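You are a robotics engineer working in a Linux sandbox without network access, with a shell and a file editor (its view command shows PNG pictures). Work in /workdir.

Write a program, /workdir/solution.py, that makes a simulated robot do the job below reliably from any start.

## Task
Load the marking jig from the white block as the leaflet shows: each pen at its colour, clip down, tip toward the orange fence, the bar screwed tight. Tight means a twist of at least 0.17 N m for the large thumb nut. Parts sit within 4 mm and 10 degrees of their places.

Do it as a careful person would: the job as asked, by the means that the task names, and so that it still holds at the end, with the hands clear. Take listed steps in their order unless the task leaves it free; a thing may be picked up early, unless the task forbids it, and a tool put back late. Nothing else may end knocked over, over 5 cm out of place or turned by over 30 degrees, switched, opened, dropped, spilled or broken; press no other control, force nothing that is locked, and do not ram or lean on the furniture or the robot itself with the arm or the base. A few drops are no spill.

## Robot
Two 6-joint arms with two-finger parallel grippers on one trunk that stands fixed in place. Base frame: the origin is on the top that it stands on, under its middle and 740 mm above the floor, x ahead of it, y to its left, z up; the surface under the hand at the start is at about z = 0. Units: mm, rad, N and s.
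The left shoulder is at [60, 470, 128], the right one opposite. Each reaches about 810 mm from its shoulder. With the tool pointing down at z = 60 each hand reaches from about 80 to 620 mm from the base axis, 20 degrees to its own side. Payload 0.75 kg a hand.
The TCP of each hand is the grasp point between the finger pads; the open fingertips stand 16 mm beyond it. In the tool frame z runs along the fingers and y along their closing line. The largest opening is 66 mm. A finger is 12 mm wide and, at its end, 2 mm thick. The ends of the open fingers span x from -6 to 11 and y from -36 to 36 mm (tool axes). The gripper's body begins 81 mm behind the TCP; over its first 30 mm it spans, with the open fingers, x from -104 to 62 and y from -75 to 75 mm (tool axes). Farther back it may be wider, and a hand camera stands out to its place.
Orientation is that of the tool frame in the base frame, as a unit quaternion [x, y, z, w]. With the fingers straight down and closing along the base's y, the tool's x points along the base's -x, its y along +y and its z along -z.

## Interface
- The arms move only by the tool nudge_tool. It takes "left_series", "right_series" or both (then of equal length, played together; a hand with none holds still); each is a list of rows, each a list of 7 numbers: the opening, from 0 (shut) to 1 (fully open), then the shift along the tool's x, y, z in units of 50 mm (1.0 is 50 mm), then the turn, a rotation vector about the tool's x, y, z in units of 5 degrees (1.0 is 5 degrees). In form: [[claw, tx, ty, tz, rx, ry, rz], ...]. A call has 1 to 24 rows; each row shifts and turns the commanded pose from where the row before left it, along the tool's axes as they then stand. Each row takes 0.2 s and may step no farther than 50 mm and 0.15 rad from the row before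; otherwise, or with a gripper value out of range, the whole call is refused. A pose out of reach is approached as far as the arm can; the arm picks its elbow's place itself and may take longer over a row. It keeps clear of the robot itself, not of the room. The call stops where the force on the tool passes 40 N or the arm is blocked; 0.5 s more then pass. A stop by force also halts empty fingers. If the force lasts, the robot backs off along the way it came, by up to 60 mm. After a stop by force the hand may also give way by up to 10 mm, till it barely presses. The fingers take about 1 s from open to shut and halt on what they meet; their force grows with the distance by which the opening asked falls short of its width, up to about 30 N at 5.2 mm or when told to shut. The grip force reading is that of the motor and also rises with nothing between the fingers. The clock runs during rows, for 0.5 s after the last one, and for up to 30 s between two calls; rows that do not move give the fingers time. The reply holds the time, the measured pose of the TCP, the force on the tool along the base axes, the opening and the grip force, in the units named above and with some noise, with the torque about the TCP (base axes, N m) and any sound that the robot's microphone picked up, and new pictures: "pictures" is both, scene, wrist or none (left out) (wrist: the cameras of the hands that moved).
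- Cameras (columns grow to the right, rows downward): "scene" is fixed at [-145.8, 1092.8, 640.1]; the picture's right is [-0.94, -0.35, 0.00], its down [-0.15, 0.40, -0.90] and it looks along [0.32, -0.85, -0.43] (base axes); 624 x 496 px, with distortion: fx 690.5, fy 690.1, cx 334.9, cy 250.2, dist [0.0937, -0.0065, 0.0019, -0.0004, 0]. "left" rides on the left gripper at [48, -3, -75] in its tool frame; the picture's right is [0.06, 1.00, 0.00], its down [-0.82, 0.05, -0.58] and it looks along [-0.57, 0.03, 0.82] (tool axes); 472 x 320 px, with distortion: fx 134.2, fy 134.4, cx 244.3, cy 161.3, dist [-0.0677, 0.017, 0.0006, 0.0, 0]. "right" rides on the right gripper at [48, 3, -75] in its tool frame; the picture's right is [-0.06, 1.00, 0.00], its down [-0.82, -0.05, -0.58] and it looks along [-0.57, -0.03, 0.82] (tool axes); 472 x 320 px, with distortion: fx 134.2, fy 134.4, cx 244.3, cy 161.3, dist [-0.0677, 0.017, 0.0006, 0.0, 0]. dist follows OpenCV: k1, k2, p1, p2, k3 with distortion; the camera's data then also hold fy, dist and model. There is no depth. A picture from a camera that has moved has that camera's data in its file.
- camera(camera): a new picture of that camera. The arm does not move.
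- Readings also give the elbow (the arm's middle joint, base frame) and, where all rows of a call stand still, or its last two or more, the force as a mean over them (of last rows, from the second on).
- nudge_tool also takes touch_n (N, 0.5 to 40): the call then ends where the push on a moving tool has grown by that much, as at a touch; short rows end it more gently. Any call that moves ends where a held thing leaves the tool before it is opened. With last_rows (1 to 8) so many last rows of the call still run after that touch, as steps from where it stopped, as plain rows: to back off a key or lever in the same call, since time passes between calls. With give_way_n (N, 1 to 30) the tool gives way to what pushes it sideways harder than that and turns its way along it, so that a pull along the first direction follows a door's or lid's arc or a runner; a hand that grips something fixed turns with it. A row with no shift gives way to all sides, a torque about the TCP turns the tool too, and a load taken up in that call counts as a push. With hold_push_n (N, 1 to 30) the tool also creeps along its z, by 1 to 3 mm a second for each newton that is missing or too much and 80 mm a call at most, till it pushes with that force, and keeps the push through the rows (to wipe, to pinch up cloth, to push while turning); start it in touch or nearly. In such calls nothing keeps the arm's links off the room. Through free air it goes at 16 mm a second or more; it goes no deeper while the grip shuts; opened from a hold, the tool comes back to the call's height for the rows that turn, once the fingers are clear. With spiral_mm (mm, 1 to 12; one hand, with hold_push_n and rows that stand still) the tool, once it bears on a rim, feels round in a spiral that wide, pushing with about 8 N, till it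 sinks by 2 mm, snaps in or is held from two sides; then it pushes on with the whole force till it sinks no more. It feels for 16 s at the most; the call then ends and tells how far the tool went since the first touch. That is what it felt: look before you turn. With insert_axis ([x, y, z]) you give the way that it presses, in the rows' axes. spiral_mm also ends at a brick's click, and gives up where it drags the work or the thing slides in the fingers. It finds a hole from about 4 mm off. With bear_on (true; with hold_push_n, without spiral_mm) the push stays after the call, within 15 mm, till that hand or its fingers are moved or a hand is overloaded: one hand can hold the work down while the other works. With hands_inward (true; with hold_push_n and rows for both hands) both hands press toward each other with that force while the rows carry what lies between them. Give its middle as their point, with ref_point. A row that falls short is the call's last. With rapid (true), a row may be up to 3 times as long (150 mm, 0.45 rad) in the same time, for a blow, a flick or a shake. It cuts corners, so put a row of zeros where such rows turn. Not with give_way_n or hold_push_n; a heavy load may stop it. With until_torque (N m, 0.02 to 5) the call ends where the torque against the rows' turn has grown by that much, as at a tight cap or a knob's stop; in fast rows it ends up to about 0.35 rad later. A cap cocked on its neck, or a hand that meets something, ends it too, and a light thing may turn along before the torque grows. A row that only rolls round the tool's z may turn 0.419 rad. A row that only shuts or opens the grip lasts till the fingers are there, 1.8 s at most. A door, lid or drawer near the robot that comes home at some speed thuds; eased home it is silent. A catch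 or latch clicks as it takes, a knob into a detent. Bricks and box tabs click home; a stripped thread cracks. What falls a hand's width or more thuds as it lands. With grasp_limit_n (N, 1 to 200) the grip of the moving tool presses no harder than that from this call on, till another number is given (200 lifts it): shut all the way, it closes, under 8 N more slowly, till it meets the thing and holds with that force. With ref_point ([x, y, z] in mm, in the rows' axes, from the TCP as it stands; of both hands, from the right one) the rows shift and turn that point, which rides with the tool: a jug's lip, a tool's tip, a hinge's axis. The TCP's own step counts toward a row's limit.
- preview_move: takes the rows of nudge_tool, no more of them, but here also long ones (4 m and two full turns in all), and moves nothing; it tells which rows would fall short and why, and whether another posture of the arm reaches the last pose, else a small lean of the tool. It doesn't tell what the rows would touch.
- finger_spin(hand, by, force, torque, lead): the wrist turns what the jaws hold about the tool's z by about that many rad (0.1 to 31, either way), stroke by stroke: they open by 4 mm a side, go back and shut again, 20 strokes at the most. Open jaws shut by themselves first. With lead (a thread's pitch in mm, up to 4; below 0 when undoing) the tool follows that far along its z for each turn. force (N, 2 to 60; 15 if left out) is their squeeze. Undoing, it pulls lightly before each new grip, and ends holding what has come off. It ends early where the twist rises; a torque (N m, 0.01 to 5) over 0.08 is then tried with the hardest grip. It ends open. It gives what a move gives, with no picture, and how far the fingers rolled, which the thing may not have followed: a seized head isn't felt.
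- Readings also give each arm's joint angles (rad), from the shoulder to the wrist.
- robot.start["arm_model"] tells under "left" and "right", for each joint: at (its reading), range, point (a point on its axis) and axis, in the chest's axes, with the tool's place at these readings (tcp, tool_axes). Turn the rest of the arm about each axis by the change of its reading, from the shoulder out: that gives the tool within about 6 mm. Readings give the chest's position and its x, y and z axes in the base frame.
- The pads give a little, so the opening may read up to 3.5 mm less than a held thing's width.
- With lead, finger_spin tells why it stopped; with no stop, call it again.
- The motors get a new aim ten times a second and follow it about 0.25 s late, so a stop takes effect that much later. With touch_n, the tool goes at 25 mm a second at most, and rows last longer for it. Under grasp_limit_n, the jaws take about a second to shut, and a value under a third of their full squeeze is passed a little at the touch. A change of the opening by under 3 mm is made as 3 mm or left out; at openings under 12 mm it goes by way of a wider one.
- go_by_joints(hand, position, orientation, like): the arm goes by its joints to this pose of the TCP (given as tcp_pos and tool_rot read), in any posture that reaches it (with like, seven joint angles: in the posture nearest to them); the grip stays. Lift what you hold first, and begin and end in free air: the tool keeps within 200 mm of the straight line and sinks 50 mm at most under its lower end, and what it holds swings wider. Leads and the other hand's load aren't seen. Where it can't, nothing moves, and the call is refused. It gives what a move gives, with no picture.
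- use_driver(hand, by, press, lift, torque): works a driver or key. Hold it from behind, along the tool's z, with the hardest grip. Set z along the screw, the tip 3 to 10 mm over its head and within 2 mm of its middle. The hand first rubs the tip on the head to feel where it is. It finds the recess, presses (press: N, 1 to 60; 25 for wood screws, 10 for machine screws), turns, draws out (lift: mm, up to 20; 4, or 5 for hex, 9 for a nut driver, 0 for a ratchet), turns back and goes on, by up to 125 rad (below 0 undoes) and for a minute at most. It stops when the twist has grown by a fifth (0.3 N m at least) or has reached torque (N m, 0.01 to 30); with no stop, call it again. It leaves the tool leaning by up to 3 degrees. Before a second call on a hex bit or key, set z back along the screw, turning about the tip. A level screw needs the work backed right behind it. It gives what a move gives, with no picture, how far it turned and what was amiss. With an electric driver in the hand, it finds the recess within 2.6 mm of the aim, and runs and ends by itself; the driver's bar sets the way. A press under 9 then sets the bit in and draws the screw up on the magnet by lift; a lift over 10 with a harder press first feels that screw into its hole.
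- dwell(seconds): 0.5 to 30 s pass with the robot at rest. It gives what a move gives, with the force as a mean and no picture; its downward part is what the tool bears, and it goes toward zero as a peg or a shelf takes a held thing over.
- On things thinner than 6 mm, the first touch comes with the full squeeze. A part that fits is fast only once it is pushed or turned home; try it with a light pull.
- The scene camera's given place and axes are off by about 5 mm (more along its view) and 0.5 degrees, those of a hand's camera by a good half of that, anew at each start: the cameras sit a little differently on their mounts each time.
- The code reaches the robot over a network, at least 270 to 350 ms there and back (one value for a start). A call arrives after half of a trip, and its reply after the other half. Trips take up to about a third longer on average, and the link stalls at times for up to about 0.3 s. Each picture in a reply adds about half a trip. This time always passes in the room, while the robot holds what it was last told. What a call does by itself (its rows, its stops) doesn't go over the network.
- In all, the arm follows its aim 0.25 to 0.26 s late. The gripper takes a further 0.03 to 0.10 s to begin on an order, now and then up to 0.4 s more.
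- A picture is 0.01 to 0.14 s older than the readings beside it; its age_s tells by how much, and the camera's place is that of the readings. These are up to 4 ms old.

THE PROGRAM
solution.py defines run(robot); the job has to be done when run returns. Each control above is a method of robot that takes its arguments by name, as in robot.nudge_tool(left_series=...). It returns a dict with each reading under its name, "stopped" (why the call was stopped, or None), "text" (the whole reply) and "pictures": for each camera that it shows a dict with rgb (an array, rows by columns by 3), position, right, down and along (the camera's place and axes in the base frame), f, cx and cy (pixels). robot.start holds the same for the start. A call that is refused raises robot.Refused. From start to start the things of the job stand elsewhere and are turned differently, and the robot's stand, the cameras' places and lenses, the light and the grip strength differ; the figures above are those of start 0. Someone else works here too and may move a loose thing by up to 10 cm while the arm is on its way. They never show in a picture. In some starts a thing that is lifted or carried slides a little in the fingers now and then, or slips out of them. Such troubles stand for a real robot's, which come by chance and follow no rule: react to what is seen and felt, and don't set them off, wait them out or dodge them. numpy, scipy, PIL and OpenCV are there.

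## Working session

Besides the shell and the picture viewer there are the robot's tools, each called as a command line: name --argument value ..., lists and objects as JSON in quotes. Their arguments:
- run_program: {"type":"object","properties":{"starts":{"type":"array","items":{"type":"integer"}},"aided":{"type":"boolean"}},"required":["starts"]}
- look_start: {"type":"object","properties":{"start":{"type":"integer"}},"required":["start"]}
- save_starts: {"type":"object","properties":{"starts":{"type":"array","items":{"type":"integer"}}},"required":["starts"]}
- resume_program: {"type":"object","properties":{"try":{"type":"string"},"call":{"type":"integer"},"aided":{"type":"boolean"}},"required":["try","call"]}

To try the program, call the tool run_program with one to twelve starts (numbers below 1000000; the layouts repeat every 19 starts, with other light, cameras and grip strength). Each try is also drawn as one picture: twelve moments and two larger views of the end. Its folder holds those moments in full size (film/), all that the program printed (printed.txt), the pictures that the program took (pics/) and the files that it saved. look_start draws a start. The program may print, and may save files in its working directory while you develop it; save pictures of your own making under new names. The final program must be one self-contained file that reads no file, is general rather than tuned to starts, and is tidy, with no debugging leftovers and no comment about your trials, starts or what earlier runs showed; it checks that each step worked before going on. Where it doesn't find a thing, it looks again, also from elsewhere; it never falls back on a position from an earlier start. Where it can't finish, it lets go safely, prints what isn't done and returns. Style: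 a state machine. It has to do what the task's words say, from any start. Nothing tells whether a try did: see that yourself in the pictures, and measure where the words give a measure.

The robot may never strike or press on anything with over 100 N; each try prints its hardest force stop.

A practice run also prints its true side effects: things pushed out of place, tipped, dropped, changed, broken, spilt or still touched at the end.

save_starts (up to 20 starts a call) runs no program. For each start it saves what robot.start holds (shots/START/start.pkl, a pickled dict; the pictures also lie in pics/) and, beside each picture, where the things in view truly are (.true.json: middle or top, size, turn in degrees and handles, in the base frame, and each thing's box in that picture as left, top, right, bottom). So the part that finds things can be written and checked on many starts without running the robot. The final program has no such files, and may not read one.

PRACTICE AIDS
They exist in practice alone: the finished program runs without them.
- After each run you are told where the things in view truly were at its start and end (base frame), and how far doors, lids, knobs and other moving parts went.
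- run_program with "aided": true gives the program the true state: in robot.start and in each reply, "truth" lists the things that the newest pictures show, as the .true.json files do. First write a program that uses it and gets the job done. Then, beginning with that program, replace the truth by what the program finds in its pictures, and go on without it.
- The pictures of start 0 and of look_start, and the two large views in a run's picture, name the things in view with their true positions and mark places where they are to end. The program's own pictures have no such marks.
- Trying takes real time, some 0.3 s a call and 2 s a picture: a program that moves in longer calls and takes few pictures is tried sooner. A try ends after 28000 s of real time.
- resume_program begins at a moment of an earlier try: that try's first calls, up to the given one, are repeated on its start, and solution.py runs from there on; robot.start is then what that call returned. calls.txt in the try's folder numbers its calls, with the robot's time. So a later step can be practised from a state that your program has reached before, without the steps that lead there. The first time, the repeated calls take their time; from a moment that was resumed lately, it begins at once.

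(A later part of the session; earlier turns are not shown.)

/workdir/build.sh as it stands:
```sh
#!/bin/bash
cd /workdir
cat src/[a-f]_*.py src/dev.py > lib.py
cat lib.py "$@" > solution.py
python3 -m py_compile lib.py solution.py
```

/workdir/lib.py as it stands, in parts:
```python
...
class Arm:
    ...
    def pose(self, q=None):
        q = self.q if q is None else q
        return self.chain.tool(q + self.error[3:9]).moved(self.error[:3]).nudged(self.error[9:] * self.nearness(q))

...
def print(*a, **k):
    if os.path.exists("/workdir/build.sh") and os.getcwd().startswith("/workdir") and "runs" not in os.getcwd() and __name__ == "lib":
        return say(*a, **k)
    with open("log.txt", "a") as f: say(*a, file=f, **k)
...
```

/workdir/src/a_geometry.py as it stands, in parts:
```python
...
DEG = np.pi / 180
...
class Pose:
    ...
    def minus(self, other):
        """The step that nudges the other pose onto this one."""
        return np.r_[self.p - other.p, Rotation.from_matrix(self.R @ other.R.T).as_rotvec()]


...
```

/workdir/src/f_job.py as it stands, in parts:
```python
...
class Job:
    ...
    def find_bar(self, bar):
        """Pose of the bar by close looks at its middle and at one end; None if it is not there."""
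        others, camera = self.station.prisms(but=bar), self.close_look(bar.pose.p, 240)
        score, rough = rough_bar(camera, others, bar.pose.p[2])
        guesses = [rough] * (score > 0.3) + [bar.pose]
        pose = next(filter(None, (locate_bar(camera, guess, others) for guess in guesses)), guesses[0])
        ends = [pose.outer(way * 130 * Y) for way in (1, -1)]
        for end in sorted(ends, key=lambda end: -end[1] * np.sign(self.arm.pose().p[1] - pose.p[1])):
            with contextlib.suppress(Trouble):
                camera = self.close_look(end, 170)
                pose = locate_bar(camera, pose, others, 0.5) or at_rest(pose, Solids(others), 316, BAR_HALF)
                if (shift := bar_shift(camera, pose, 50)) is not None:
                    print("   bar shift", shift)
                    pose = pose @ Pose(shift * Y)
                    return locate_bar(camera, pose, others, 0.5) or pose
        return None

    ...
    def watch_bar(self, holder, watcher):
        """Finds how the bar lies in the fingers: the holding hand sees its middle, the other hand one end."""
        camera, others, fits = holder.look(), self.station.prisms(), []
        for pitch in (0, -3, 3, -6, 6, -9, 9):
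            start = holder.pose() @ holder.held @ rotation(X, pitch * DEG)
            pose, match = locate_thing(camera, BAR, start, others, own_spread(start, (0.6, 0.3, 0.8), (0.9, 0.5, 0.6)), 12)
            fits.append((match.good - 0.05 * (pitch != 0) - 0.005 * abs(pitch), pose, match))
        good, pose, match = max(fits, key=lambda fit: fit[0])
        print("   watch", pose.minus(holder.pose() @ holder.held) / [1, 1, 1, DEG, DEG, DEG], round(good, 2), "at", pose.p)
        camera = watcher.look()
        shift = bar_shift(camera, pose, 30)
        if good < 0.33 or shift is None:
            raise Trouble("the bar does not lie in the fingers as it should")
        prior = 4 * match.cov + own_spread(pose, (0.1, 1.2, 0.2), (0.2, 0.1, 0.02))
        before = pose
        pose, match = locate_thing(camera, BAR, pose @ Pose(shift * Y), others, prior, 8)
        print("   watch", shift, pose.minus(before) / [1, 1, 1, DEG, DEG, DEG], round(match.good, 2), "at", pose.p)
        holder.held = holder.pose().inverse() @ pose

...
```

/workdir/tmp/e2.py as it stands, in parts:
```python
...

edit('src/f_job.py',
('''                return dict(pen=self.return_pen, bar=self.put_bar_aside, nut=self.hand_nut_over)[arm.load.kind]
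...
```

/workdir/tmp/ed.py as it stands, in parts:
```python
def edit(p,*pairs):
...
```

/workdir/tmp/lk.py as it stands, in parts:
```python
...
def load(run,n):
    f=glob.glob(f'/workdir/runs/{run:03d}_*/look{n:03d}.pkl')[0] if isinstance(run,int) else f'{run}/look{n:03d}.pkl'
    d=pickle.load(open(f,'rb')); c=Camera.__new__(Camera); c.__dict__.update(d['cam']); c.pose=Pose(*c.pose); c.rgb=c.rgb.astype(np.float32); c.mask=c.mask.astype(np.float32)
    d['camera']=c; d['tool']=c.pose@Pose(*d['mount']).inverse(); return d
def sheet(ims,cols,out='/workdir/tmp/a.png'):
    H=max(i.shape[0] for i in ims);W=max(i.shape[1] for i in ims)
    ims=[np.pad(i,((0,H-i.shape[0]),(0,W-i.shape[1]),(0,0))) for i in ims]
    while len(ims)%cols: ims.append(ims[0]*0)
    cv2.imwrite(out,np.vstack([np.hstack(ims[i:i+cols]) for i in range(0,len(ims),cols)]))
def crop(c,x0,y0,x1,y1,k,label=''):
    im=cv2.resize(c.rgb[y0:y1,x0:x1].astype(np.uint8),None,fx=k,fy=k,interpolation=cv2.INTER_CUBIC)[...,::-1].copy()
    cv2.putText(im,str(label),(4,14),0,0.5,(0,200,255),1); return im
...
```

```bash
cd /workdir && cat tmp/ed.py tmp/sh.sh && python3 - <<'E'
import sys; sys.path.insert(0,'tmp')
from ed import edit
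edit('src/f_job.py', ("guesses = [rough] * (score > 0.3) + [bar.pose]", "guesses = [rough, bar.pose] if score > 0.3 else [bar.pose]"),
 ("        before = pose\n", ""),
 ("""        print("   watch", shift, pose.minus(before) / [1, 1, 1, DEG, DEG, DEG], round(match.good, 2), "at", pose.p)""", """        print("   watch", shift, round(match.good, 2), "at", pose.p)"""))
E
./build.sh src/x12.py; cat src/a_geometry.py
```

```text
def edit(p,*pairs):
    s=open(p).read()
    for a,b in pairs:
        if isinstance(a,tuple):
            i=s.index(a[0]); j=s.index(a[1],i) if a[1] else len(s); s=s[:i]+b+s[j:]
        else:
            assert s.count(a)==1,(p,a,s.count(a)); s=s.replace(a,b)
    open(p,'w').write(s)
#!/bin/bash
# compact log: run dir, start pattern, max lines
grep -v "settle\|stroke" $1/log.txt | sed -n "/$2/,\$p" | sed -e 's/^look \([0-9]*\) \(.\)[a-z]* t=\([0-9]*\) n=[0-9]* good=\([0-9.]*\) tool .*\(HELD.*\)/L\1\2 \4 \5/' -e 's/^look \([0-9]*\) \(.\)[a-z]* t=\([0-9]*\) n=[0-9]* good=\([0-9.]*\) tool.*/L\1\2 \4/' -e 's/ calls [0-9]* cpu [0-9]*//' -e 's/  */ /g' | cut -c1-150 | head -${3:-80} | tr '\n' '|' | sed 's/|==/\n==/g'; echo
"""Loads the marking jig: ten pens from the white block, then the clamp bar, then the two nuts.

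All places are in the station frame, which is fixed to the jig: x runs from the colour strip to the
orange fence, y towards the white block, z up from the table. Each hand finds that frame with its
own camera by matching the edges of a solid model. Units are mm, rad, N and s.
"""
import contextlib
import copy
import itertools
from collections import Counter

import cv2
import numpy as np
from scipy.ndimage import gaussian_filter1d
from scipy.spatial.transform import Rotation

X, Y, Z = np.eye(3)
DEG = np.pi / 180


class Trouble(Exception):
    """A step did not work out."""


# ----------------------------------------------------------------------------- geometry

def unit(v):
    v = np.asarray(v, float)
    return v / np.maximum(np.linalg.norm(v, axis=-1, keepdims=True), 1e-12)


def turn(vector):
    """Rotation matrix of a rotation vector."""
    return cv2.Rodrigues(np.asarray(vector, float))[0]


def heading(angle):
    return np.array([np.cos(angle), np.sin(angle), 0.0])


def wrap(angle, period=2 * np.pi):
    return (angle + period / 2) % period - period / 2


def spread(shift, angle):
    """Covariance of a pose from the deviations of its place (mm) and its turn (degrees)."""
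    return np.diag(np.r_[np.ones(3) * shift, np.ones(3) * angle * DEG] ** 2)


class Pose:
    """A frame: its origin p and its axes, the columns of R."""

    def __init__(self, p, R=np.eye(3)):
        self.p = np.array(p, float)
        self.R = np.array(R, float)

    @staticmethod
    def from_axes(p, x, z):
        """The frame with this z axis whose x axis lies nearest to x."""
        z = unit(z)
        y = unit(np.cross(z, x))
        return Pose(p, np.array([np.cross(y, z), y, z]).T)

    def __matmul__(self, other):
        return Pose(self.p + self.R @ other.p, self.R @ other.R)

    def inverse(self):
        return Pose(-self.R.T @ self.p, self.R.T)

    def outer(self, points):
        return np.asarray(points, float) @ self.R.T + self.p

    def inner(self, points):
        return (np.asarray(points, float) - self.p) @ self.R

    def moved(self, shift):
        return Pose(self.p + shift, self.R)

    def nudged(self, step):
        """Shifted by step[:3] and turned about its own origin by step[3:], in the outer axes."""
        return Pose(self.p + step[:3], turn(step[3:]) @ self.R)

    def minus(self, other):
        """The step that nudges the other pose onto this one."""
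        return np.r_[self.p - other.p, Rotation.from_matrix(self.R @ other.R.T).as_rotvec()]


class Camera:
    """One picture with its lens, its pose and a mask of the pixels that are not hidden."""

    def __init__(self, picture):
        u, _, v = np.linalg.svd(np.array([picture[k] for k in ("right", "down", "along")], float).T)
        self.pose = Pose(picture["position"], u @ v)
        self.focal = np.array([picture["f"], picture["fy"]], float)
        self.centre = np.array([picture["cx"], picture["cy"]], float)
        self.dist = np.array(picture["dist"], float)
        self.rgb = np.asarray(picture["rgb"], np.float32)
        self.mask = np.ones(self.rgb.shape[:2], np.float32)

    def at(self, pose):
        other = copy.copy(self)
        other.pose = pose
        return other

    def distort(self, xy):
        k1, k2, p1, p2, k3 = self.dist
        x, y = xy[..., 0], xy[..., 1]
        r2 = x * x + y * y
        gain = 1 + r2 * (k1 + r2 * (k2 + r2 * k3))
        return np.stack([x * gain + 2 * p1 * x * y + p2 * (r2 + 2 * x * x),
                         y * gain + p1 * (r2 + 2 * y * y) + 2 * p2 * x * y], -1)

    def project(self, points):
        local = self.pose.inner(points)
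        depth = np.maximum(local[..., 2:], np.linalg.norm(local[..., :2], axis=-1, keepdims=True) / 3 + 1e-6)
        return self.distort(local[..., :2] / depth) * self.focal + self.centre

    def rays(self, pixels):
        seen = (np.asarray(pixels, float) - self.centre) / self.focal
        xy = seen.copy()
        for _ in range(25):
            xy += 0.6 * (seen - self.distort(xy))
        return unit(np.concatenate([xy, np.ones_like(xy[..., :1])], -1) @ self.pose.R.T)

    def on_level(self, pixels, z):
        rays = self.rays(pixels)
        return self.pose.p + rays * (z - self.pose.p[2]) / rays[..., 2:]

    def read(self, pixels):
        """Colours at these pixels, and for each 1 where it is in plain view, else 0."""
        pixels = np.asarray(pixels, np.float32)
        shape = pixels.shape[:-1]
        grid = np.clip(pixels, -9, 9999).reshape(-1, shape[-1], 2)
        colours = cv2.remap(self.rgb, grid, None, cv2.INTER_CUBIC, borderMode=cv2.BORDER_REPLICATE)
        return colours.reshape(shape + (3,)), cv2.remap(self.mask, grid, None, cv2.INTER_NEAREST).reshape(shape)

    def hide(self, outline, margin=4):
        """Masks the inside of a closed outline in space."""
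        outline = np.asarray(outline, float)
        share = np.linspace(0, 1, 8, endpoint=False)[:, None]
        points = outline[:, None] + share * (np.roll(outline, -1, 0) - outline)[:, None]
        polygon = [self.project(points.reshape(-1, 3)).round().astype(np.int32)]
        self.mask = self.mask.copy()
        cv2.fillPoly(self.mask, polygon, 0)
        cv2.polylines(self.mask, polygon, True, 0, 2 * margin)

    def hide_prism(self, prism, margin=4):
        local = self.pose.inner(prism.corners)
        if local[:, 2].min() > 1:
            hull = cv2.convexHull((local[:, :2] / local[:, 2:]).astype(np.float32), returnPoints=False)
            self.hide(prism.corners[hull[:, 0]], margin)


# ----------------------------------------------------------------------------- solid models

PAINT = dict(table=(205, 198, 203), plate=(112, 108, 120), white=(250, 243, 238), orange=(225, 120, 45),
             blue=(50, 80, 180), red=(205, 45, 55), green=(45, 140, 70), black=(50, 47, 50),
             grey=(165, 160, 170), steel=(150, 145, 152), chrome=(200, 192, 190),
             brass=(175, 135, 62), bar=(90, 87, 95), hole=(12, 12, 12),
             yellow=(228, 185, 42))
UNSHADED = ("blue", "red", "green", "black", "grey", "chrome", "brass", "bar")


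class Prism:
    """A convex polygon swept along a vector and scaled. Its edges are "all", "top" (the far face's) or "none"."""

    def __init__(self, base, sweep, paint, edges="all", taper=1.0):
        near = np.array(base, float)
        far, following = near + sweep + (taper - 1) * (near - near.mean(0)), np.roll(near, -1, 0)
        self.corners = np.vstack([near, far])
        normals = unit(np.vstack([np.cross(following - near, far - near), [np.cross(*(near[1:3] - near[0]))] * 2]))
        anchors = np.vstack([near, near[:1], far[:1]])
        self.normals = normals * np.sign(((anchors - self.corners.mean(0)) * normals).sum(1))[:, None]
        self.offsets = (self.normals * anchors).sum(1)
        self.paint = paint
        lines = np.concatenate([np.stack(ends, 1) for ends in
                                ((far, np.roll(far, -1, 0)), (near, following), (near, far))])
        self.edges = lines[:dict(all=len(lines), top=len(near), none=0)[edges]]

    def placed(self, pose):
        other = copy.copy(self)
        other.corners, other.edges = pose.outer(self.corners), pose.outer(self.edges)
        other.normals = self.normals @ pose.R.T
        other.offsets = self.offsets + other.normals @ pose.p
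        return other


def box(xs, ys, zs, paint, edges="all"):
    base = [(xs[i], ys[j], zs[0]) for i, j in ((0, 0), (1, 0), (1, 1), (0, 1))]
    return Prism(base, Z * (zs[1] - zs[0]), paint, edges)


def post(x, y, radius, zs, paint, edges="all", sides=12, taper=1.0):
    radius *= 2 / (1 + np.cos(np.pi / sides))
    base = [(x, y, zs[0]) + radius * heading(2 * np.pi * i / sides) for i in range(sides)]
    return Prism(base, Z * (zs[1] - zs[0]), paint, edges, taper)


class Edges:
    """Points on edges as a camera should see them, with the change of colour across each (0: any)."""

    def __init__(self, camera, points, directions, contrast=None):
        self.camera, self.points, self.contrast = camera, points, contrast
        self.pixels = camera.project(points)
        self.along = unit(camera.project(points + 0.1 * unit(directions)) - self.pixels)
        self.across = self.along[:, ::-1] * (-1, 1)

    def subset(self, keep):
        other = copy.copy(self)
        for name in ("points", "pixels", "along", "across", "contrast"):
            setattr(other, name, getattr(self, name)[keep])
        return other

    def slopes(self, pivot):
        """How far each edge moves across itself as all points shift and turn about the pivot."""
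        gradient = np.stack([((self.camera.project(self.points + 0.05 * axis) - self.pixels) * self.across).sum(1)
                             for axis in (X, Y, Z)], 1) / 0.05
        return np.c_[gradient, np.cross(self.points - pivot, gradient)]

    def responses(self, reach):
        """Offsets across the edges, half a pixel apart, and how well the picture steps there."""
        offsets = np.arange(-reach, reach + 0.1, 0.5)
        line = self.pixels[:, None] + offsets[:, None] * self.across[:, None]
        reads = [self.camera.read(line + k * self.along[:, None]) for k in (-1, 0, 1)]
        steps = gaussian_filter1d(sum(r[0] for r in reads) / 3, 1.2, axis=1, order=1, mode="nearest") * 2
        signed = (steps * unit(self.contrast)[:, None]).sum(2)
        return offsets, np.where(self.contrast.any(1)[:, None], signed, np.linalg.norm(steps, axis=2)) / np.sqrt(3) * reads[1][1]


class Solids:
    """Prisms that hide one another; only those of `subject` give edges."""

    def __init__(self, subject, others=()):
        prisms = list(subject) + list(others)
        counts = [len(p.normals) for p in prisms]
        self.normals = np.vstack([p.normals for p in prisms]).astype(np.float32)
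        self.offsets = np.concatenate([p.offsets for p in prisms]).astype(np.float32)
        self.first = np.cumsum([0] + counts[:-1])
        self.owner = np.repeat(np.arange(len(prisms)), counts)
        self.low, self.high = (np.array([end(p.corners, 0) for p in prisms]) for end in (np.min, np.max))
        shade = np.interp(self.normals[:, 2], [-1, 0, 0.7, 1], [0.4, 0.6, 0.88, 1])
        shade[np.array([p.paint in UNSHADED for p in prisms])[self.owner]] = 0.95
        self.colours = np.array([PAINT[p.paint] for p in prisms])[self.owner] * shade[:, None]
        self.lines = np.concatenate([p.edges for p in subject])
        self.line_owner = np.repeat(np.arange(len(subject)), [len(p.edges) for p in subject])

    def cast(self, origin, rays):
        """For each ray the distance to the first prism, that prism and the face it meets."""
        slant = rays.astype(np.float32) @ self.normals.T
        slant[np.abs(slant) < 1e-7] = 1e-7
        reach = (self.offsets - origin.astype(np.float32) @ self.normals.T) / slant
        entries = np.where(slant < 0, reach, -1e9)
        enter = np.maximum.reduceat(entries, self.first, 1)
        leave = np.minimum.reduceat(np.where(slant > 0, reach, 1e9), self.first, 1)
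        enter = np.where((enter <= leave) & (enter > 0), enter, 1e9)
        prism = enter.argmin(1)
        return enter.min(1), prism, np.where(self.owner == prism[:, None], entries, -2e9).argmax(1)

    def heights(self, places):
        """Height of the surface at each place; what stands higher than the block is left aside."""
        return np.maximum(50 - self.cast(places * (1, 1, 0) + 50 * Z, np.tile(-Z, (len(places), 1)))[0], 0)

    def clearance(self, points):
        """A lower bound of each point's distance from the prisms, 30 at most; below 0 inside one."""
        near = ((points.min(0) < self.high + 30) & (points.max(0) > self.low - 30)).all(1)[self.owner]
        first = np.flatnonzero(np.diff(self.owner[near], prepend=-1))
        heights = self.normals[near] @ points.T.astype(np.float32) - self.offsets[near, None]
        return np.maximum.reduceat(heights, first).min(0, initial=30)

    def edges(self, camera, gap):
        """The visible edges that stand out, sampled about `gap` pixels apart."""
        eye = camera.pose.p
        starts, spans = self.lines[:, 0], self.lines[:, 1] - self.lines[:, 0]
        ranges = np.maximum(np.linalg.norm(starts + spans / 2 - eye, axis=1), 30)
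        counts = np.minimum(np.linalg.norm(spans, axis=1) * camera.focal[0] / ranges / gap + 0.7, 80).astype(int)
        line = np.repeat(np.arange(len(counts)), counts)
        share = (np.arange(len(line)) - np.repeat(np.cumsum(counts) - counts, counts) + 0.5) / counts[line]
        points = starts[line] + share[:, None] * spans[line]
        pixels = camera.project(points)
        keep = (camera.read(pixels)[1] > 0) & (np.abs(pixels / camera.mask.shape[::-1] - 0.5) < 0.488).all(1)
        line, points = line[keep], points[keep]
        edges = Edges(camera, points, spans[line])
        ranges = np.linalg.norm(points - eye, axis=1)
        hits = [self.cast(eye, camera.rays(edges.pixels + k * edges.across)) for k in (-1.3, -0.15, 0.15, 1.3)]
        own = [(prism == self.line_owner[line]) & (np.abs(far - ranges) < 3) for far, prism, _ in hits[1:3]]
        unhidden = np.minimum(hits[1][0], hits[2][0]) > ranges - 3
        colours = [self.colours[face] for _, _, face in hits]
        edges.contrast = colours[2] - colours[1]
        size = np.linalg.norm(edges.contrast, axis=1) / np.sqrt(3)
        even = np.maximum(np.abs(colours[0] - colours[1]), np.abs(colours[3] - colours[2])).max(1) < 0.4 * size
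        return edges.subset((own[0] | own[1]) & unhidden & even & (size > 28)
                            & (np.maximum(hits[0][0], hits[3][0]) < 1e8))


class Match:
    """Finds the rigid step that lays model edges on a picture's edges.

    `sample(step, gap)` gives the edges after a step and the pivot that they turn about. The result is
    `step` with its covariance `cov`, the number of edge points `count` and the share `good` that fit.
    """

    def __init__(self, sample, prior, reach=0):
        self.step, self.cov, self.count, self.good = np.zeros(6), prior, 0, 0.0
        self.prior = prior
        if reach:
            self.search(*sample(self.step, 7), reach)
        for width in (3, 1.5, 1):
            self.refine(*sample(self.step, 4), width)

    def search(self, edges, pivot, reach):
        """Random search over the prior, narrowing from blurred to sharp responses."""
        if len(edges.points) < 8:
            return
        slopes = edges.slopes(pivot)
        offsets, responses = edges.responses(reach)
        responses = np.clip(responses / 12, 0, 1)
        chance, cov = np.random.default_rng(0), self.prior
        for blur in (6, 4, 2.6, 1.6):
            ridges = (gaussian_filter1d(responses, blur, axis=1, mode="constant")
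                      - 0.7 * gaussian_filter1d(responses, 3 * blur, axis=1, mode="constant"))
            steps = np.vstack([self.step, self.step + chance.normal(size=(3000, 6)) @ np.linalg.cholesky(cov).T])
            columns = np.clip(((steps @ slopes.T + reach) * 2).round().astype(int), 0, len(offsets) - 1)
            best = steps[np.argsort(-ridges[np.arange(len(slopes)), columns].mean(1))[:25]]
            self.step, cov = best[0], np.cov(best.T) + 1e-3 * self.prior

    def refine(self, edges, pivot, width):
        """Robust least squares on the strongest response near each edge point."""
        self.count, self.good = len(edges.points), 0.0
        if self.count < 8:
            return
        slopes = edges.slopes(pivot)
        offsets, responses = edges.responses(7)
        inner = responses[:, 1:-1]
        peaks = np.sqrt(np.abs(inner)) * ((inner >= responses[:, :-2]) & (inner > responses[:, 2:]) & (inner > 3.5))
        rows, stiffness, step = np.arange(self.count), np.linalg.inv(self.prior), np.zeros(6)
        for _ in range(5):
            scores = peaks * np.exp(-0.5 * ((offsets[1:-1] - (slopes @ step)[:, None]) / width) ** 2)
            k = scores.argmax(1) + 1
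            a, b, c = responses[rows, k - 1], responses[rows, k], responses[rows, k + 1]
            misses = offsets[k] + 0.25 * (a - c) / np.minimum(a - 2 * b + c, -1e-6) - slopes @ step
            weights = 4 * (scores.max(1) > 0) * np.clip(b / 15, 0, 1) / (1 + (misses / (0.35 * width)) ** 2)
            self.cov = np.linalg.inv((slopes.T * weights) @ slopes + stiffness)
            step += self.cov @ ((slopes.T * weights) @ misses - stiffness @ (self.step + step))
        self.step = self.step + step
        self.edges, self.fits = edges, (np.abs(misses) < 0.7) & (weights > 0)
        self.good = self.fits.mean()


def locate_camera(camera, sample, prior, reach):
    """Corrects the camera's pose by the edges that `sample(camera, gap)` gives."""
    def view(step, gap):
        seen = camera.at(camera.pose.nudged(-step))
        return sample(seen, gap), seen.pose.p

    match = Match(view, prior, reach)
    return camera.at(camera.pose.nudged(-match.step)), match


def locate_thing(camera, shape, pose, others, prior, reach):
    """Corrects the pose of a thing of this shape that lies among other prisms."""
    def view(step, gap):
        place = pose.nudged(step)
        return Solids([p.placed(place) for p in shape], others).edges(camera, gap * 0.6), place.p

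    match = Match(view, prior, reach)
    return pose.nudged(match.step), match
```

run_program --starts '[83]' --aided true

```text
start 83: the program ran to its end; ended at 1471 s after 676 calls; force stops 0; side effects: none; picture: runs/027_start83/film.png
truly, at the start (base frame, mm): thick pen middle [301.0, 231.0, 76.0], turned 8.0 degrees; thick pen middle [259.0, 280.0, 76.0], turned -14.0 degrees; thick pen middle [385.0, 230.0, 76.0], turned 20.0 degrees; thick pen middle [385.0, 279.0, 76.0], turned 0.0 degrees; thick pen middle [259.0, 231.0, 76.0], turned -6.0 degrees; thick pen middle [301.0, 279.0, 76.0], turned 12.0 degrees; thick pen middle [427.0, 232.0, 76.0], turned -18.0 degrees; thick pen middle [343.0, 231.0, 76.0], turned 5.0 degrees; thick pen middle [427.0, 278.0, 76.0], turned 16.0 degrees; thick pen middle [343.0, 279.0, 76.0], turned -9.0 degrees; clamp bar middle [448.0, -37.0, 22.0], turned -84.0 degrees; large thumb nut middle [167.0, -69.0, 8.0], turned -143.0 degrees; large thumb nut middle [201.0, -178.0, 8.0], turned -126.0 degrees; leaflet middle [598.0, 55.0, 133.0], turned -92.0 degrees; ink refill middle [304.0, -386.0, 52.0], turned -90.0 degrees; ink refill middle [254.0, -386.0, 52.0], turned -90.0 degrees
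truly, at the end (base frame, mm): thick pen middle [313.0, 117.0, 27.0], turned 90.0 degrees; thick pen middle [314.0, 65.0, 27.0], turned 90.0 degrees; thick pen middle [313.0, 91.0, 27.0], turned -90.0 degrees; thick pen middle [313.0, 13.0, 27.0], turned 90.0 degrees; thick pen middle [312.0, 39.0, 27.0], turned 90.0 degrees; thick pen middle [313.0, -39.0, 27.0], turned 90.0 degrees; thick pen middle [312.0, -13.0, 27.0], turned 90.0 degrees; thick pen middle [312.0, -65.0, 27.0], turned -90.0 degrees; thick pen middle [314.0, -117.0, 27.0], turned 90.0 degrees; thick pen middle [313.0, -91.0, 27.0], turned 90.0 degrees; clamp bar middle [451.0, -33.0, 22.0], turned -81.0 degrees; large thumb nut middle [167.0, -69.0, 8.0], turned -143.0 degrees; large thumb nut middle [201.0, -178.0, 8.0], turned -126.0 degrees; ink refill middle [254.0, -386.0, 52.0], turned -90.0 degrees; pen grip middle [255.0, -445.0, 33.0], turned -80.0 degrees; pen grip middle [305.0, -445.0, 33.0], turned -60.0 degrees
lay_bar: TEST DROP bar row 1 at [436. -33.  87.] [-0.    0.01  1.  ] w 0.0
the bar has slipped out of the right hand
lift_bar: the bar is not where it was seen
lift_bar: the bar is not where it was seen
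lift_bar: the bar is not where it was seen
lift_bar: the bar is not where it was seen
lift_bar: the bar is not where it was seen
Not done: the bar, the right nut, the left nut
```

```bash
cd /workdir && tmp/sh.sh runs/027_start83 check_pens 140; cat tmp/lk.py
```

```text
== check_pens t 784.9 7|L84l 0.85| seat 2 [ 1.95 0.21 1.39 -0. 0.3 -0.2 ] 0.8 blue blue| seat 1 [ 1.1 -0.29 0.58 -0. -0.38 0.54] 0.82 blue None| seat 0 [ 1.73 0.52 -0.07 -0. 0.37 0.74] 0.83 blue blue| seat 4 [ 1.66 -0.62 0.89 -0. -0.6 0.26] 0.83 red red| seat 3 [ 1.09 0.21 0.27 -0. -0.22 -0.5 ] 0.88 red None|L85l 0.85| seat 6 [ 2.27 0.09 0.42 -0. -0.07 0.47] 0.87 green None| seat 5 [1.45 0.89 0.17 0. 0.48 0.48] 0.81 green green| seat 9 [ 1.87 -0.6 0.48 0. -0.11 -0.38] 0.76 grey grey| seat 8 [ 1.42 -0.43 0.21 -0. 0.32 -0.01] 0.85 grey None| seat 7 [ 0.85 0.28 1.46 -0. 0.29 -0.21] 0.78 black black
== lift_bar t 797.0 7|L86r 0.71| bar [448.58 -36.52 21.61] 123 0.94|L87r 0.83| bar [448.32 -36.95 21.54] 56 0.59| bar shift 0.5| bar [448.32 -36.93 21.55] 56 0.59| bar plan right (np.float64(1.0), 0, 0.5235987755982988, 0.0) 36|L88r 0.74| bar [448.27 -36.94 22.03] 141 0.96
== lay_bar t 836.9 |lay_bar: TEST DROP bar row 1 at [436. -33. 87.] [-0. 0.01 1. ] w 0.0
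== recover t 840.4 |the bar has slipped out of the right hand
== survey t 850.7 |L89r 0.89|L90r 0.80|L91l 0.74|L92l 0.83| bar [454.69 -34.03 21.22] 126 0.48| survey [('nut', array([ 202., -178., 8.])), ('nut', array([168., -69., 8.])), ('bar', array([452., -33., 20.]))] [493.87 56.73 1.05]
== check_pens t 874.9 |L93l 0.86| seat 2 [ 2.02 0.29 1.25 -0. 0.2 -0.12] 0.75 blue blue| seat 1 [ 0.95 0.13 1.11 0. -0.35 0.17] 0.83 blue None| seat 0 [ 1.68 0.49 -0.01 -0. 0.11 0.65] 0.78 blue blue| seat 4 [ 1.97 -0.79 0.61 0. 0.1 -0.05] 0.82 red red| seat 3 [ 1.15 0.27 0.17 0. -0.01 -0.57] 0.83 red None|L94l 0.87| seat 6 [ 2.37 0.14 0.15 -0. 0.15 0.31] 0.81 green None| seat 5 [ 1.68 1.15 0.09 -0. 0.69 0.16] 0.78 green green| seat 9 [ 1.67 -0.32 0.9 0. -0.57 -0.39] 0.72 grey grey| seat 8 [ 1.36 -0.45 0.16 0. 0.27 -0.09] 0.8 grey None| seat 7 [ 0.65 0.23 1.32 -0. -0.41 -0.35] 0.78 black black
== lift_bar t 894.3 |L95r 0.84| bar [456.68 -40.63 21.25] 126 0.48| bar [456.15 -37.24 21.48] 125 0.52|L96r 0.88| bar [456.72 -43.87 18.56] 54 0.39|L97l 0.80| bar [457.25 -44.04 18.56] 55 0.51|lift_bar: the bar is not where it was seen
== recover t 927.7 
== survey t 939.5 |L98r 0.89|L99r 0.84|L100l 0.76|L101l 0.84| bar [454.16 -28.87 21.24] 120 0.42| survey [('nut', array([ 202., -178., 8.])), ('nut', array([168., -69., 8.])), ('bar', array([454., -29., 20.]))] [493.67 60.44 1.4 ]
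== lift_bar t 964.3 |L102r 0.86| bar [457.95 -46. 18.63] 133 0.47| bar [456.56 -37.09 18.28] 129 0.5|L103r 0.90| bar [456.96 -43.88 18.55] 52 0.38|L104l 0.80| bar [457.29 -43.98 21.38] 53 0.45|lift_bar: the bar is not where it was seen
== recover t 994.2 
== survey t 1005.8 |L105r 0.85|L106r 0.80|L107l 0.75|L108l 0.79| bar [454.74 -33.88 21.26] 61 0.8| survey [('nut', array([ 202., -178., 8.])), ('nut', array([168., -69., 8.])), ('bar', array([455., -34., 18.]))] [494.75 60.2 0.02]
== lift_bar t 1032.6 |L109r 0.85| bar [456.58 -37.21 18.24] 128 0.5| bar [456.55 -37.07 18.29] 128 0.51|L110r 0.88| bar [456.77 -43.89 18.56] 54 0.39|L111l 0.84| bar [457.1 -44.02 18.6 ] 55 0.53|lift_bar: the bar is not where it was seen
== recover t 1062.0 
== survey t 1073.6 |L112r 0.91|L113r 0.82|L114l 0.72|L115l 0.84| bar [455.27 -33.26 18.07] 122 0.45| survey [('nut', array([ 202., -178., 8.])), ('nut', array([168., -69., 8.])), ('bar', array([452., -33., 20.]))] [493.93 58.03 1.21]
== lift_bar t 1098.1 |L116r 0.84| bar [456.49 -36.79 18.23] 126 0.51| bar [456.25 -37.91 21.5 ] 127 0.5|L117r 0.88| bar [456.78 -43.97 18.55] 54 0.39|L118l 0.80| bar [457.14 -44.07 21.42] 54 0.46|lift_bar: the bar is not where it was seen
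== recover t 1128.7 
== survey t 1140.6 |L119r 0.88|L120r 0.83|L121l 0.74|L122l 0.87| bar [456.16 -33.01 17.93] 57 0.81| survey [('nut', array([ 202., -178., 8.])), ('nut', array([168., -69., 8.])), ('bar', array([456., -33., 18.]))] [489.33 57.8 -0. ]
== lift_bar t 1167.2 |L123r 0.85| bar [456.8 -36.98 18.23] 127 0.51| bar [456.8 -36.89 18.26] 127 0.51|L124r 0.90| bar [456.75 -43.98 18.54] 54 0.41|L125l 0.83| bar [457.19 -44.04 21.37] 54 0.46|lift_bar: the bar is not where it was seen
== recover t 1197.2 
== survey t 1209.0 |L126r 0.87|L127r 0.85|L128l 0.78|L129l 0.83| bar [454.52 -33.53 21.18] 62 0.81| survey [('nut', array([ 202., -178., 8.])), ('nut', array([168., -69., 8.])), ('bar', array([455., -34., 18.]))] [496.26 57.02 -0. ]
== lift_bar t 1235.6 |L130r 0.85| bar [456.67 -37.11 18.24] 127 0.5| bar [456.54 -38.46 21.52] 127 0.48|L131r 0.88| bar [456.69 -43.93 18.55] 54 0.41|L132l 0.81| bar [457.36 -44.01 21.39] 54 0.44|
import sys; sys.path.insert(0,'/workdir')
from lib import *
import glob
def load(run,n):
    f=glob.glob(f'/workdir/runs/{run:03d}_*/look{n:03d}.pkl')[0] if isinstance(run,int) else f'{run}/look{n:03d}.pkl'
    d=pickle.load(open(f,'rb')); c=Camera.__new__(Camera); c.__dict__.update(d['cam']); c.pose=Pose(*c.pose); c.rgb=c.rgb.astype(np.float32); c.mask=c.mask.astype(np.float32)
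    d['camera']=c; d['tool']=c.pose@Pose(*d['mount']).inverse(); return d
def sheet(ims,cols,out='/workdir/tmp/a.png'):
    H=max(i.shape[0] for i in ims);W=max(i.shape[1] for i in ims)
    ims=[np.pad(i,((0,H-i.shape[0]),(0,W-i.shape[1]),(0,0))) for i in ims]
    while len(ims)%cols: ims.append(ims[0]*0)
    cv2.imwrite(out,np.vstack([np.hstack(ims[i:i+cols]) for i in range(0,len(ims),cols)]))
def crop(c,x0,y0,x1,y1,k,label=''):
    im=cv2.resize(c.rgb[y0:y1,x0:x1].astype(np.uint8),None,fx=k,fy=k,interpolation=cv2.INTER_CUBIC)[...,::-1].copy()
    cv2.putText(im,str(label),(4,14),0,0.5,(0,200,255),1); return im
if __name__=='__main__':
    run=int(sys.argv[1]); x0,y0,x1,y1=map(int,sys.argv[2].split(',')); k=float(sys.argv[3]); cols=int(sys.argv[4])
    sheet([crop(load(run,int(n))['camera'],x0,y0,x1,y1,k,n) for n in sys.argv[5:]],cols)
```

```bash
cd /workdir && python3 tmp/lk.py 27 0,0,472,320 2 2 95 96 97 91
```

```text
(no output)
```

View /workdir/tmp/a.png

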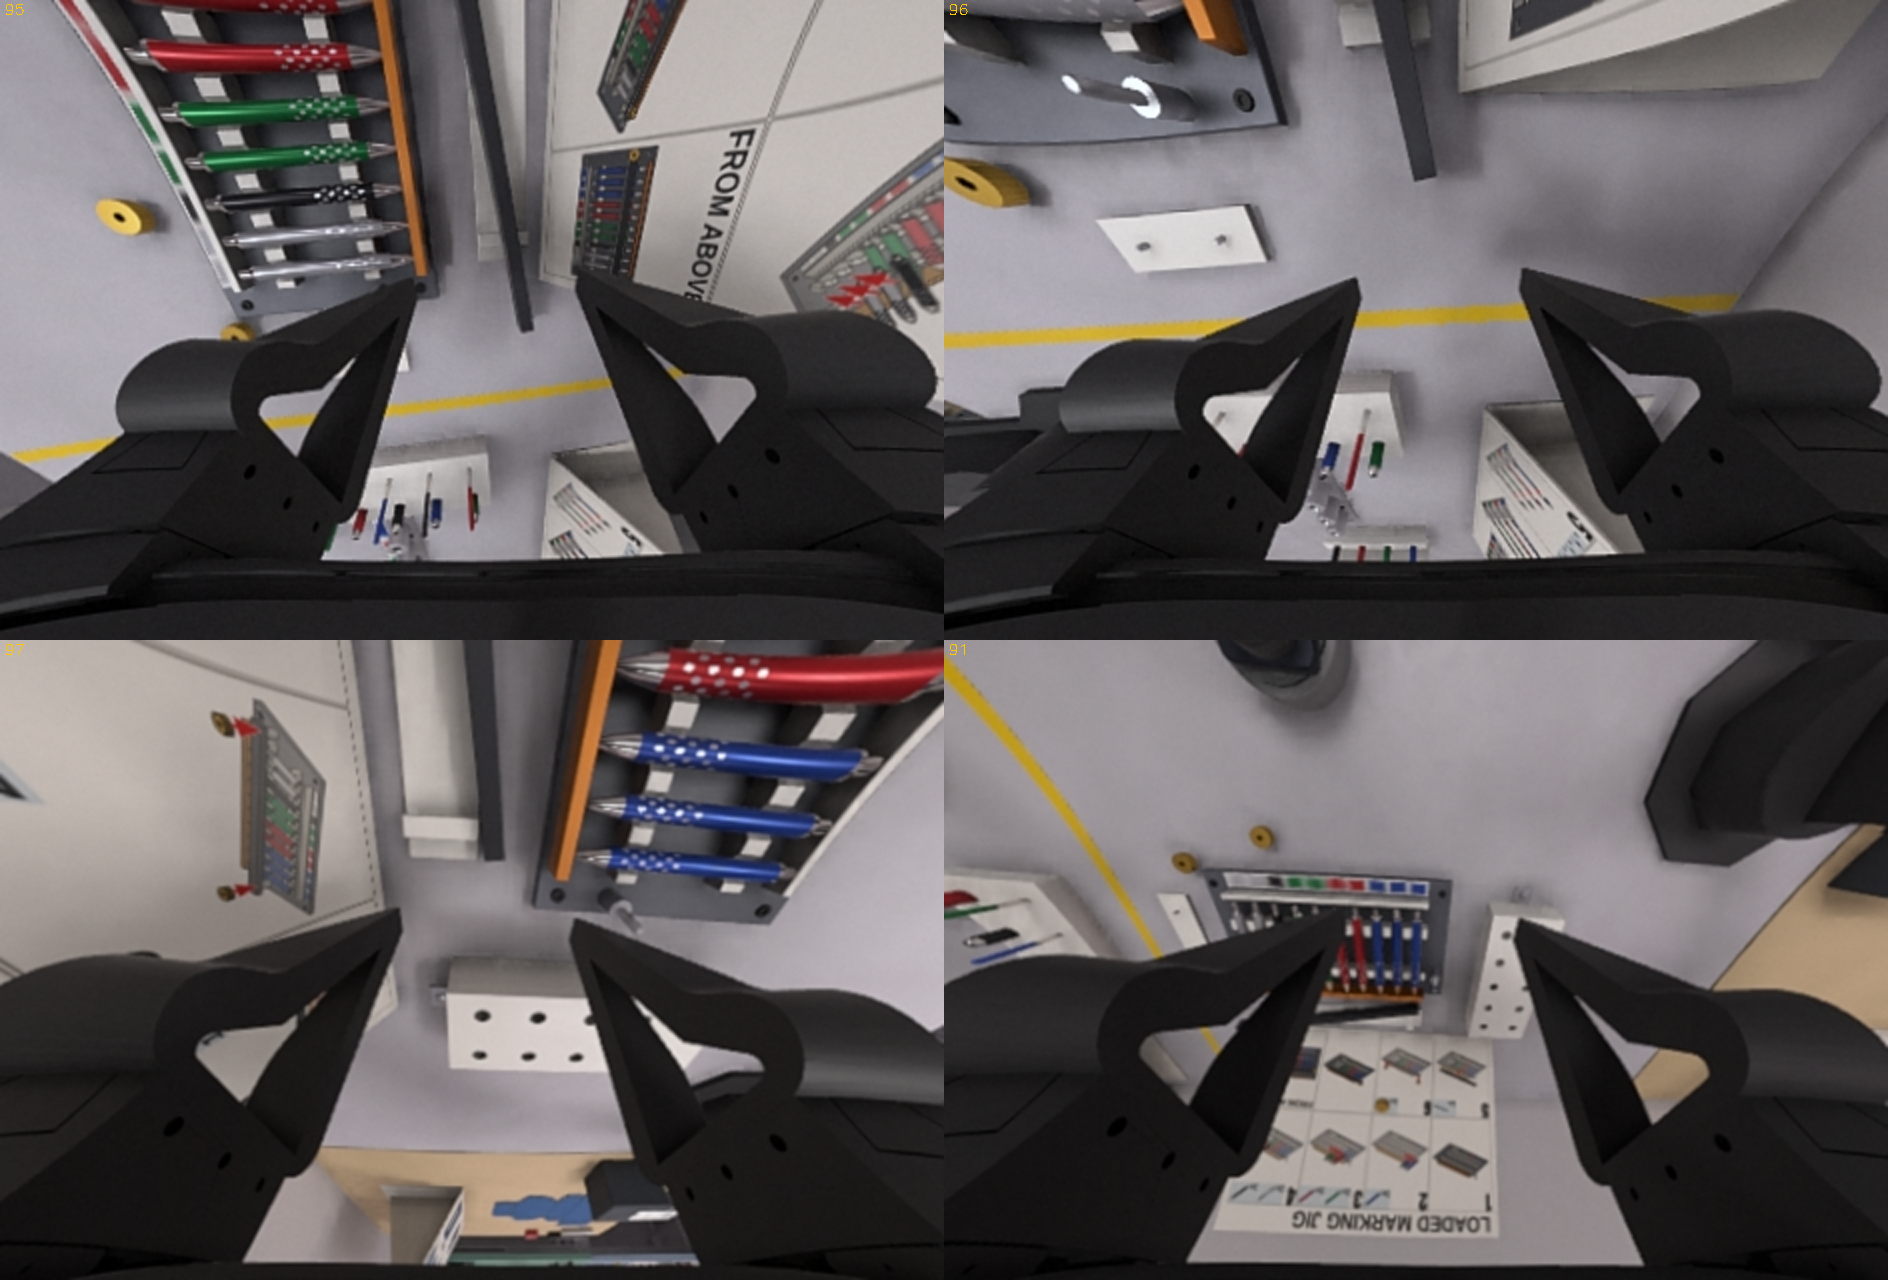

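```bash
cd /workdir && python3 - <<'E'
import sys; sys.path.insert(0,'tmp')
from lk import *
ims=[crop(load(27,96)['camera'],180,0,280,100,6,96),crop(load(27,97)['camera'],190,20,290,120,6,97),crop(load(27,87)['camera'],180,0,280,100,6,87),crop(load(27,91)['camera'],130,160,250,230,5,91),crop(load(27,95)['camera'],200,80,300,180,6,95),crop(load(27,93)['camera'],150,0,350,200,3,93)]
sheet(ims,3)
for n in (87,96): print([t for t in load(27,n)['truth'] if 'bar' in t['name']])
E
grep -n "" runs/027_start83/calls.txt | sed -n '440,470p' | cut -c1-150; ls pics shots | head -30
```

```text
[{'name': 'clamp bar', 'centre': array([448., -37.,  22.]), 'size': [320.0, 20.0, 12.0], 'yaw': -84.0, 'tilt': 0, 'foot_top_z': [16.0, 28.0]}]
[{'name': 'clamp bar', 'centre': array([451., -33.,  22.]), 'size': [320.0, 20.0, 12.0], 'yaw': -81.0, 'tilt': 90, 'foot_top_z': [4.0, 41.0]}]
440:440 977.6 s camera
441:441 980.2 s go_by_joints
442:442 982.5 s nudge_tool
443:443 982.8 s camera
444:444 984.8 s go_by_joints
445:445 989.0 s nudge_tool
446:446 990.1 s go_by_joints
447:447 994.2 s nudge_tool
448:448 994.6 s camera
449:449 998.0 s dwell
450:450 999.3 s nudge_tool
451:451 1000.3 s go_by_joints
452:452 1004.5 s nudge_tool
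453:453 1005.8 s nudge_tool
454:454 1006.9 s go_by_joints
455:455 1011.0 s nudge_tool
456:456 1011.4 s camera
457:457 1013.1 s go_by_joints
458:458 1017.2 s nudge_tool
459:459 1017.6 s camera
460:460 1019.5 s go_by_joints
461:461 1022.2 s nudge_tool
462:462 1023.3 s go_by_joints
463:463 1026.0 s nudge_tool
464:464 1026.4 s camera
465:465 1028.4 s go_by_joints
466:466 1032.6 s nudge_tool
467:467 1032.9 s camera
468:468 1035.8 s go_by_joints
469:469 1039.9 s nudge_tool
470:470 1041.0 s go_by_joints
pics:

shots:
0
1
10
11
12
13
14
15
16
17
18
2
3
4
5
6
7
8
9
```

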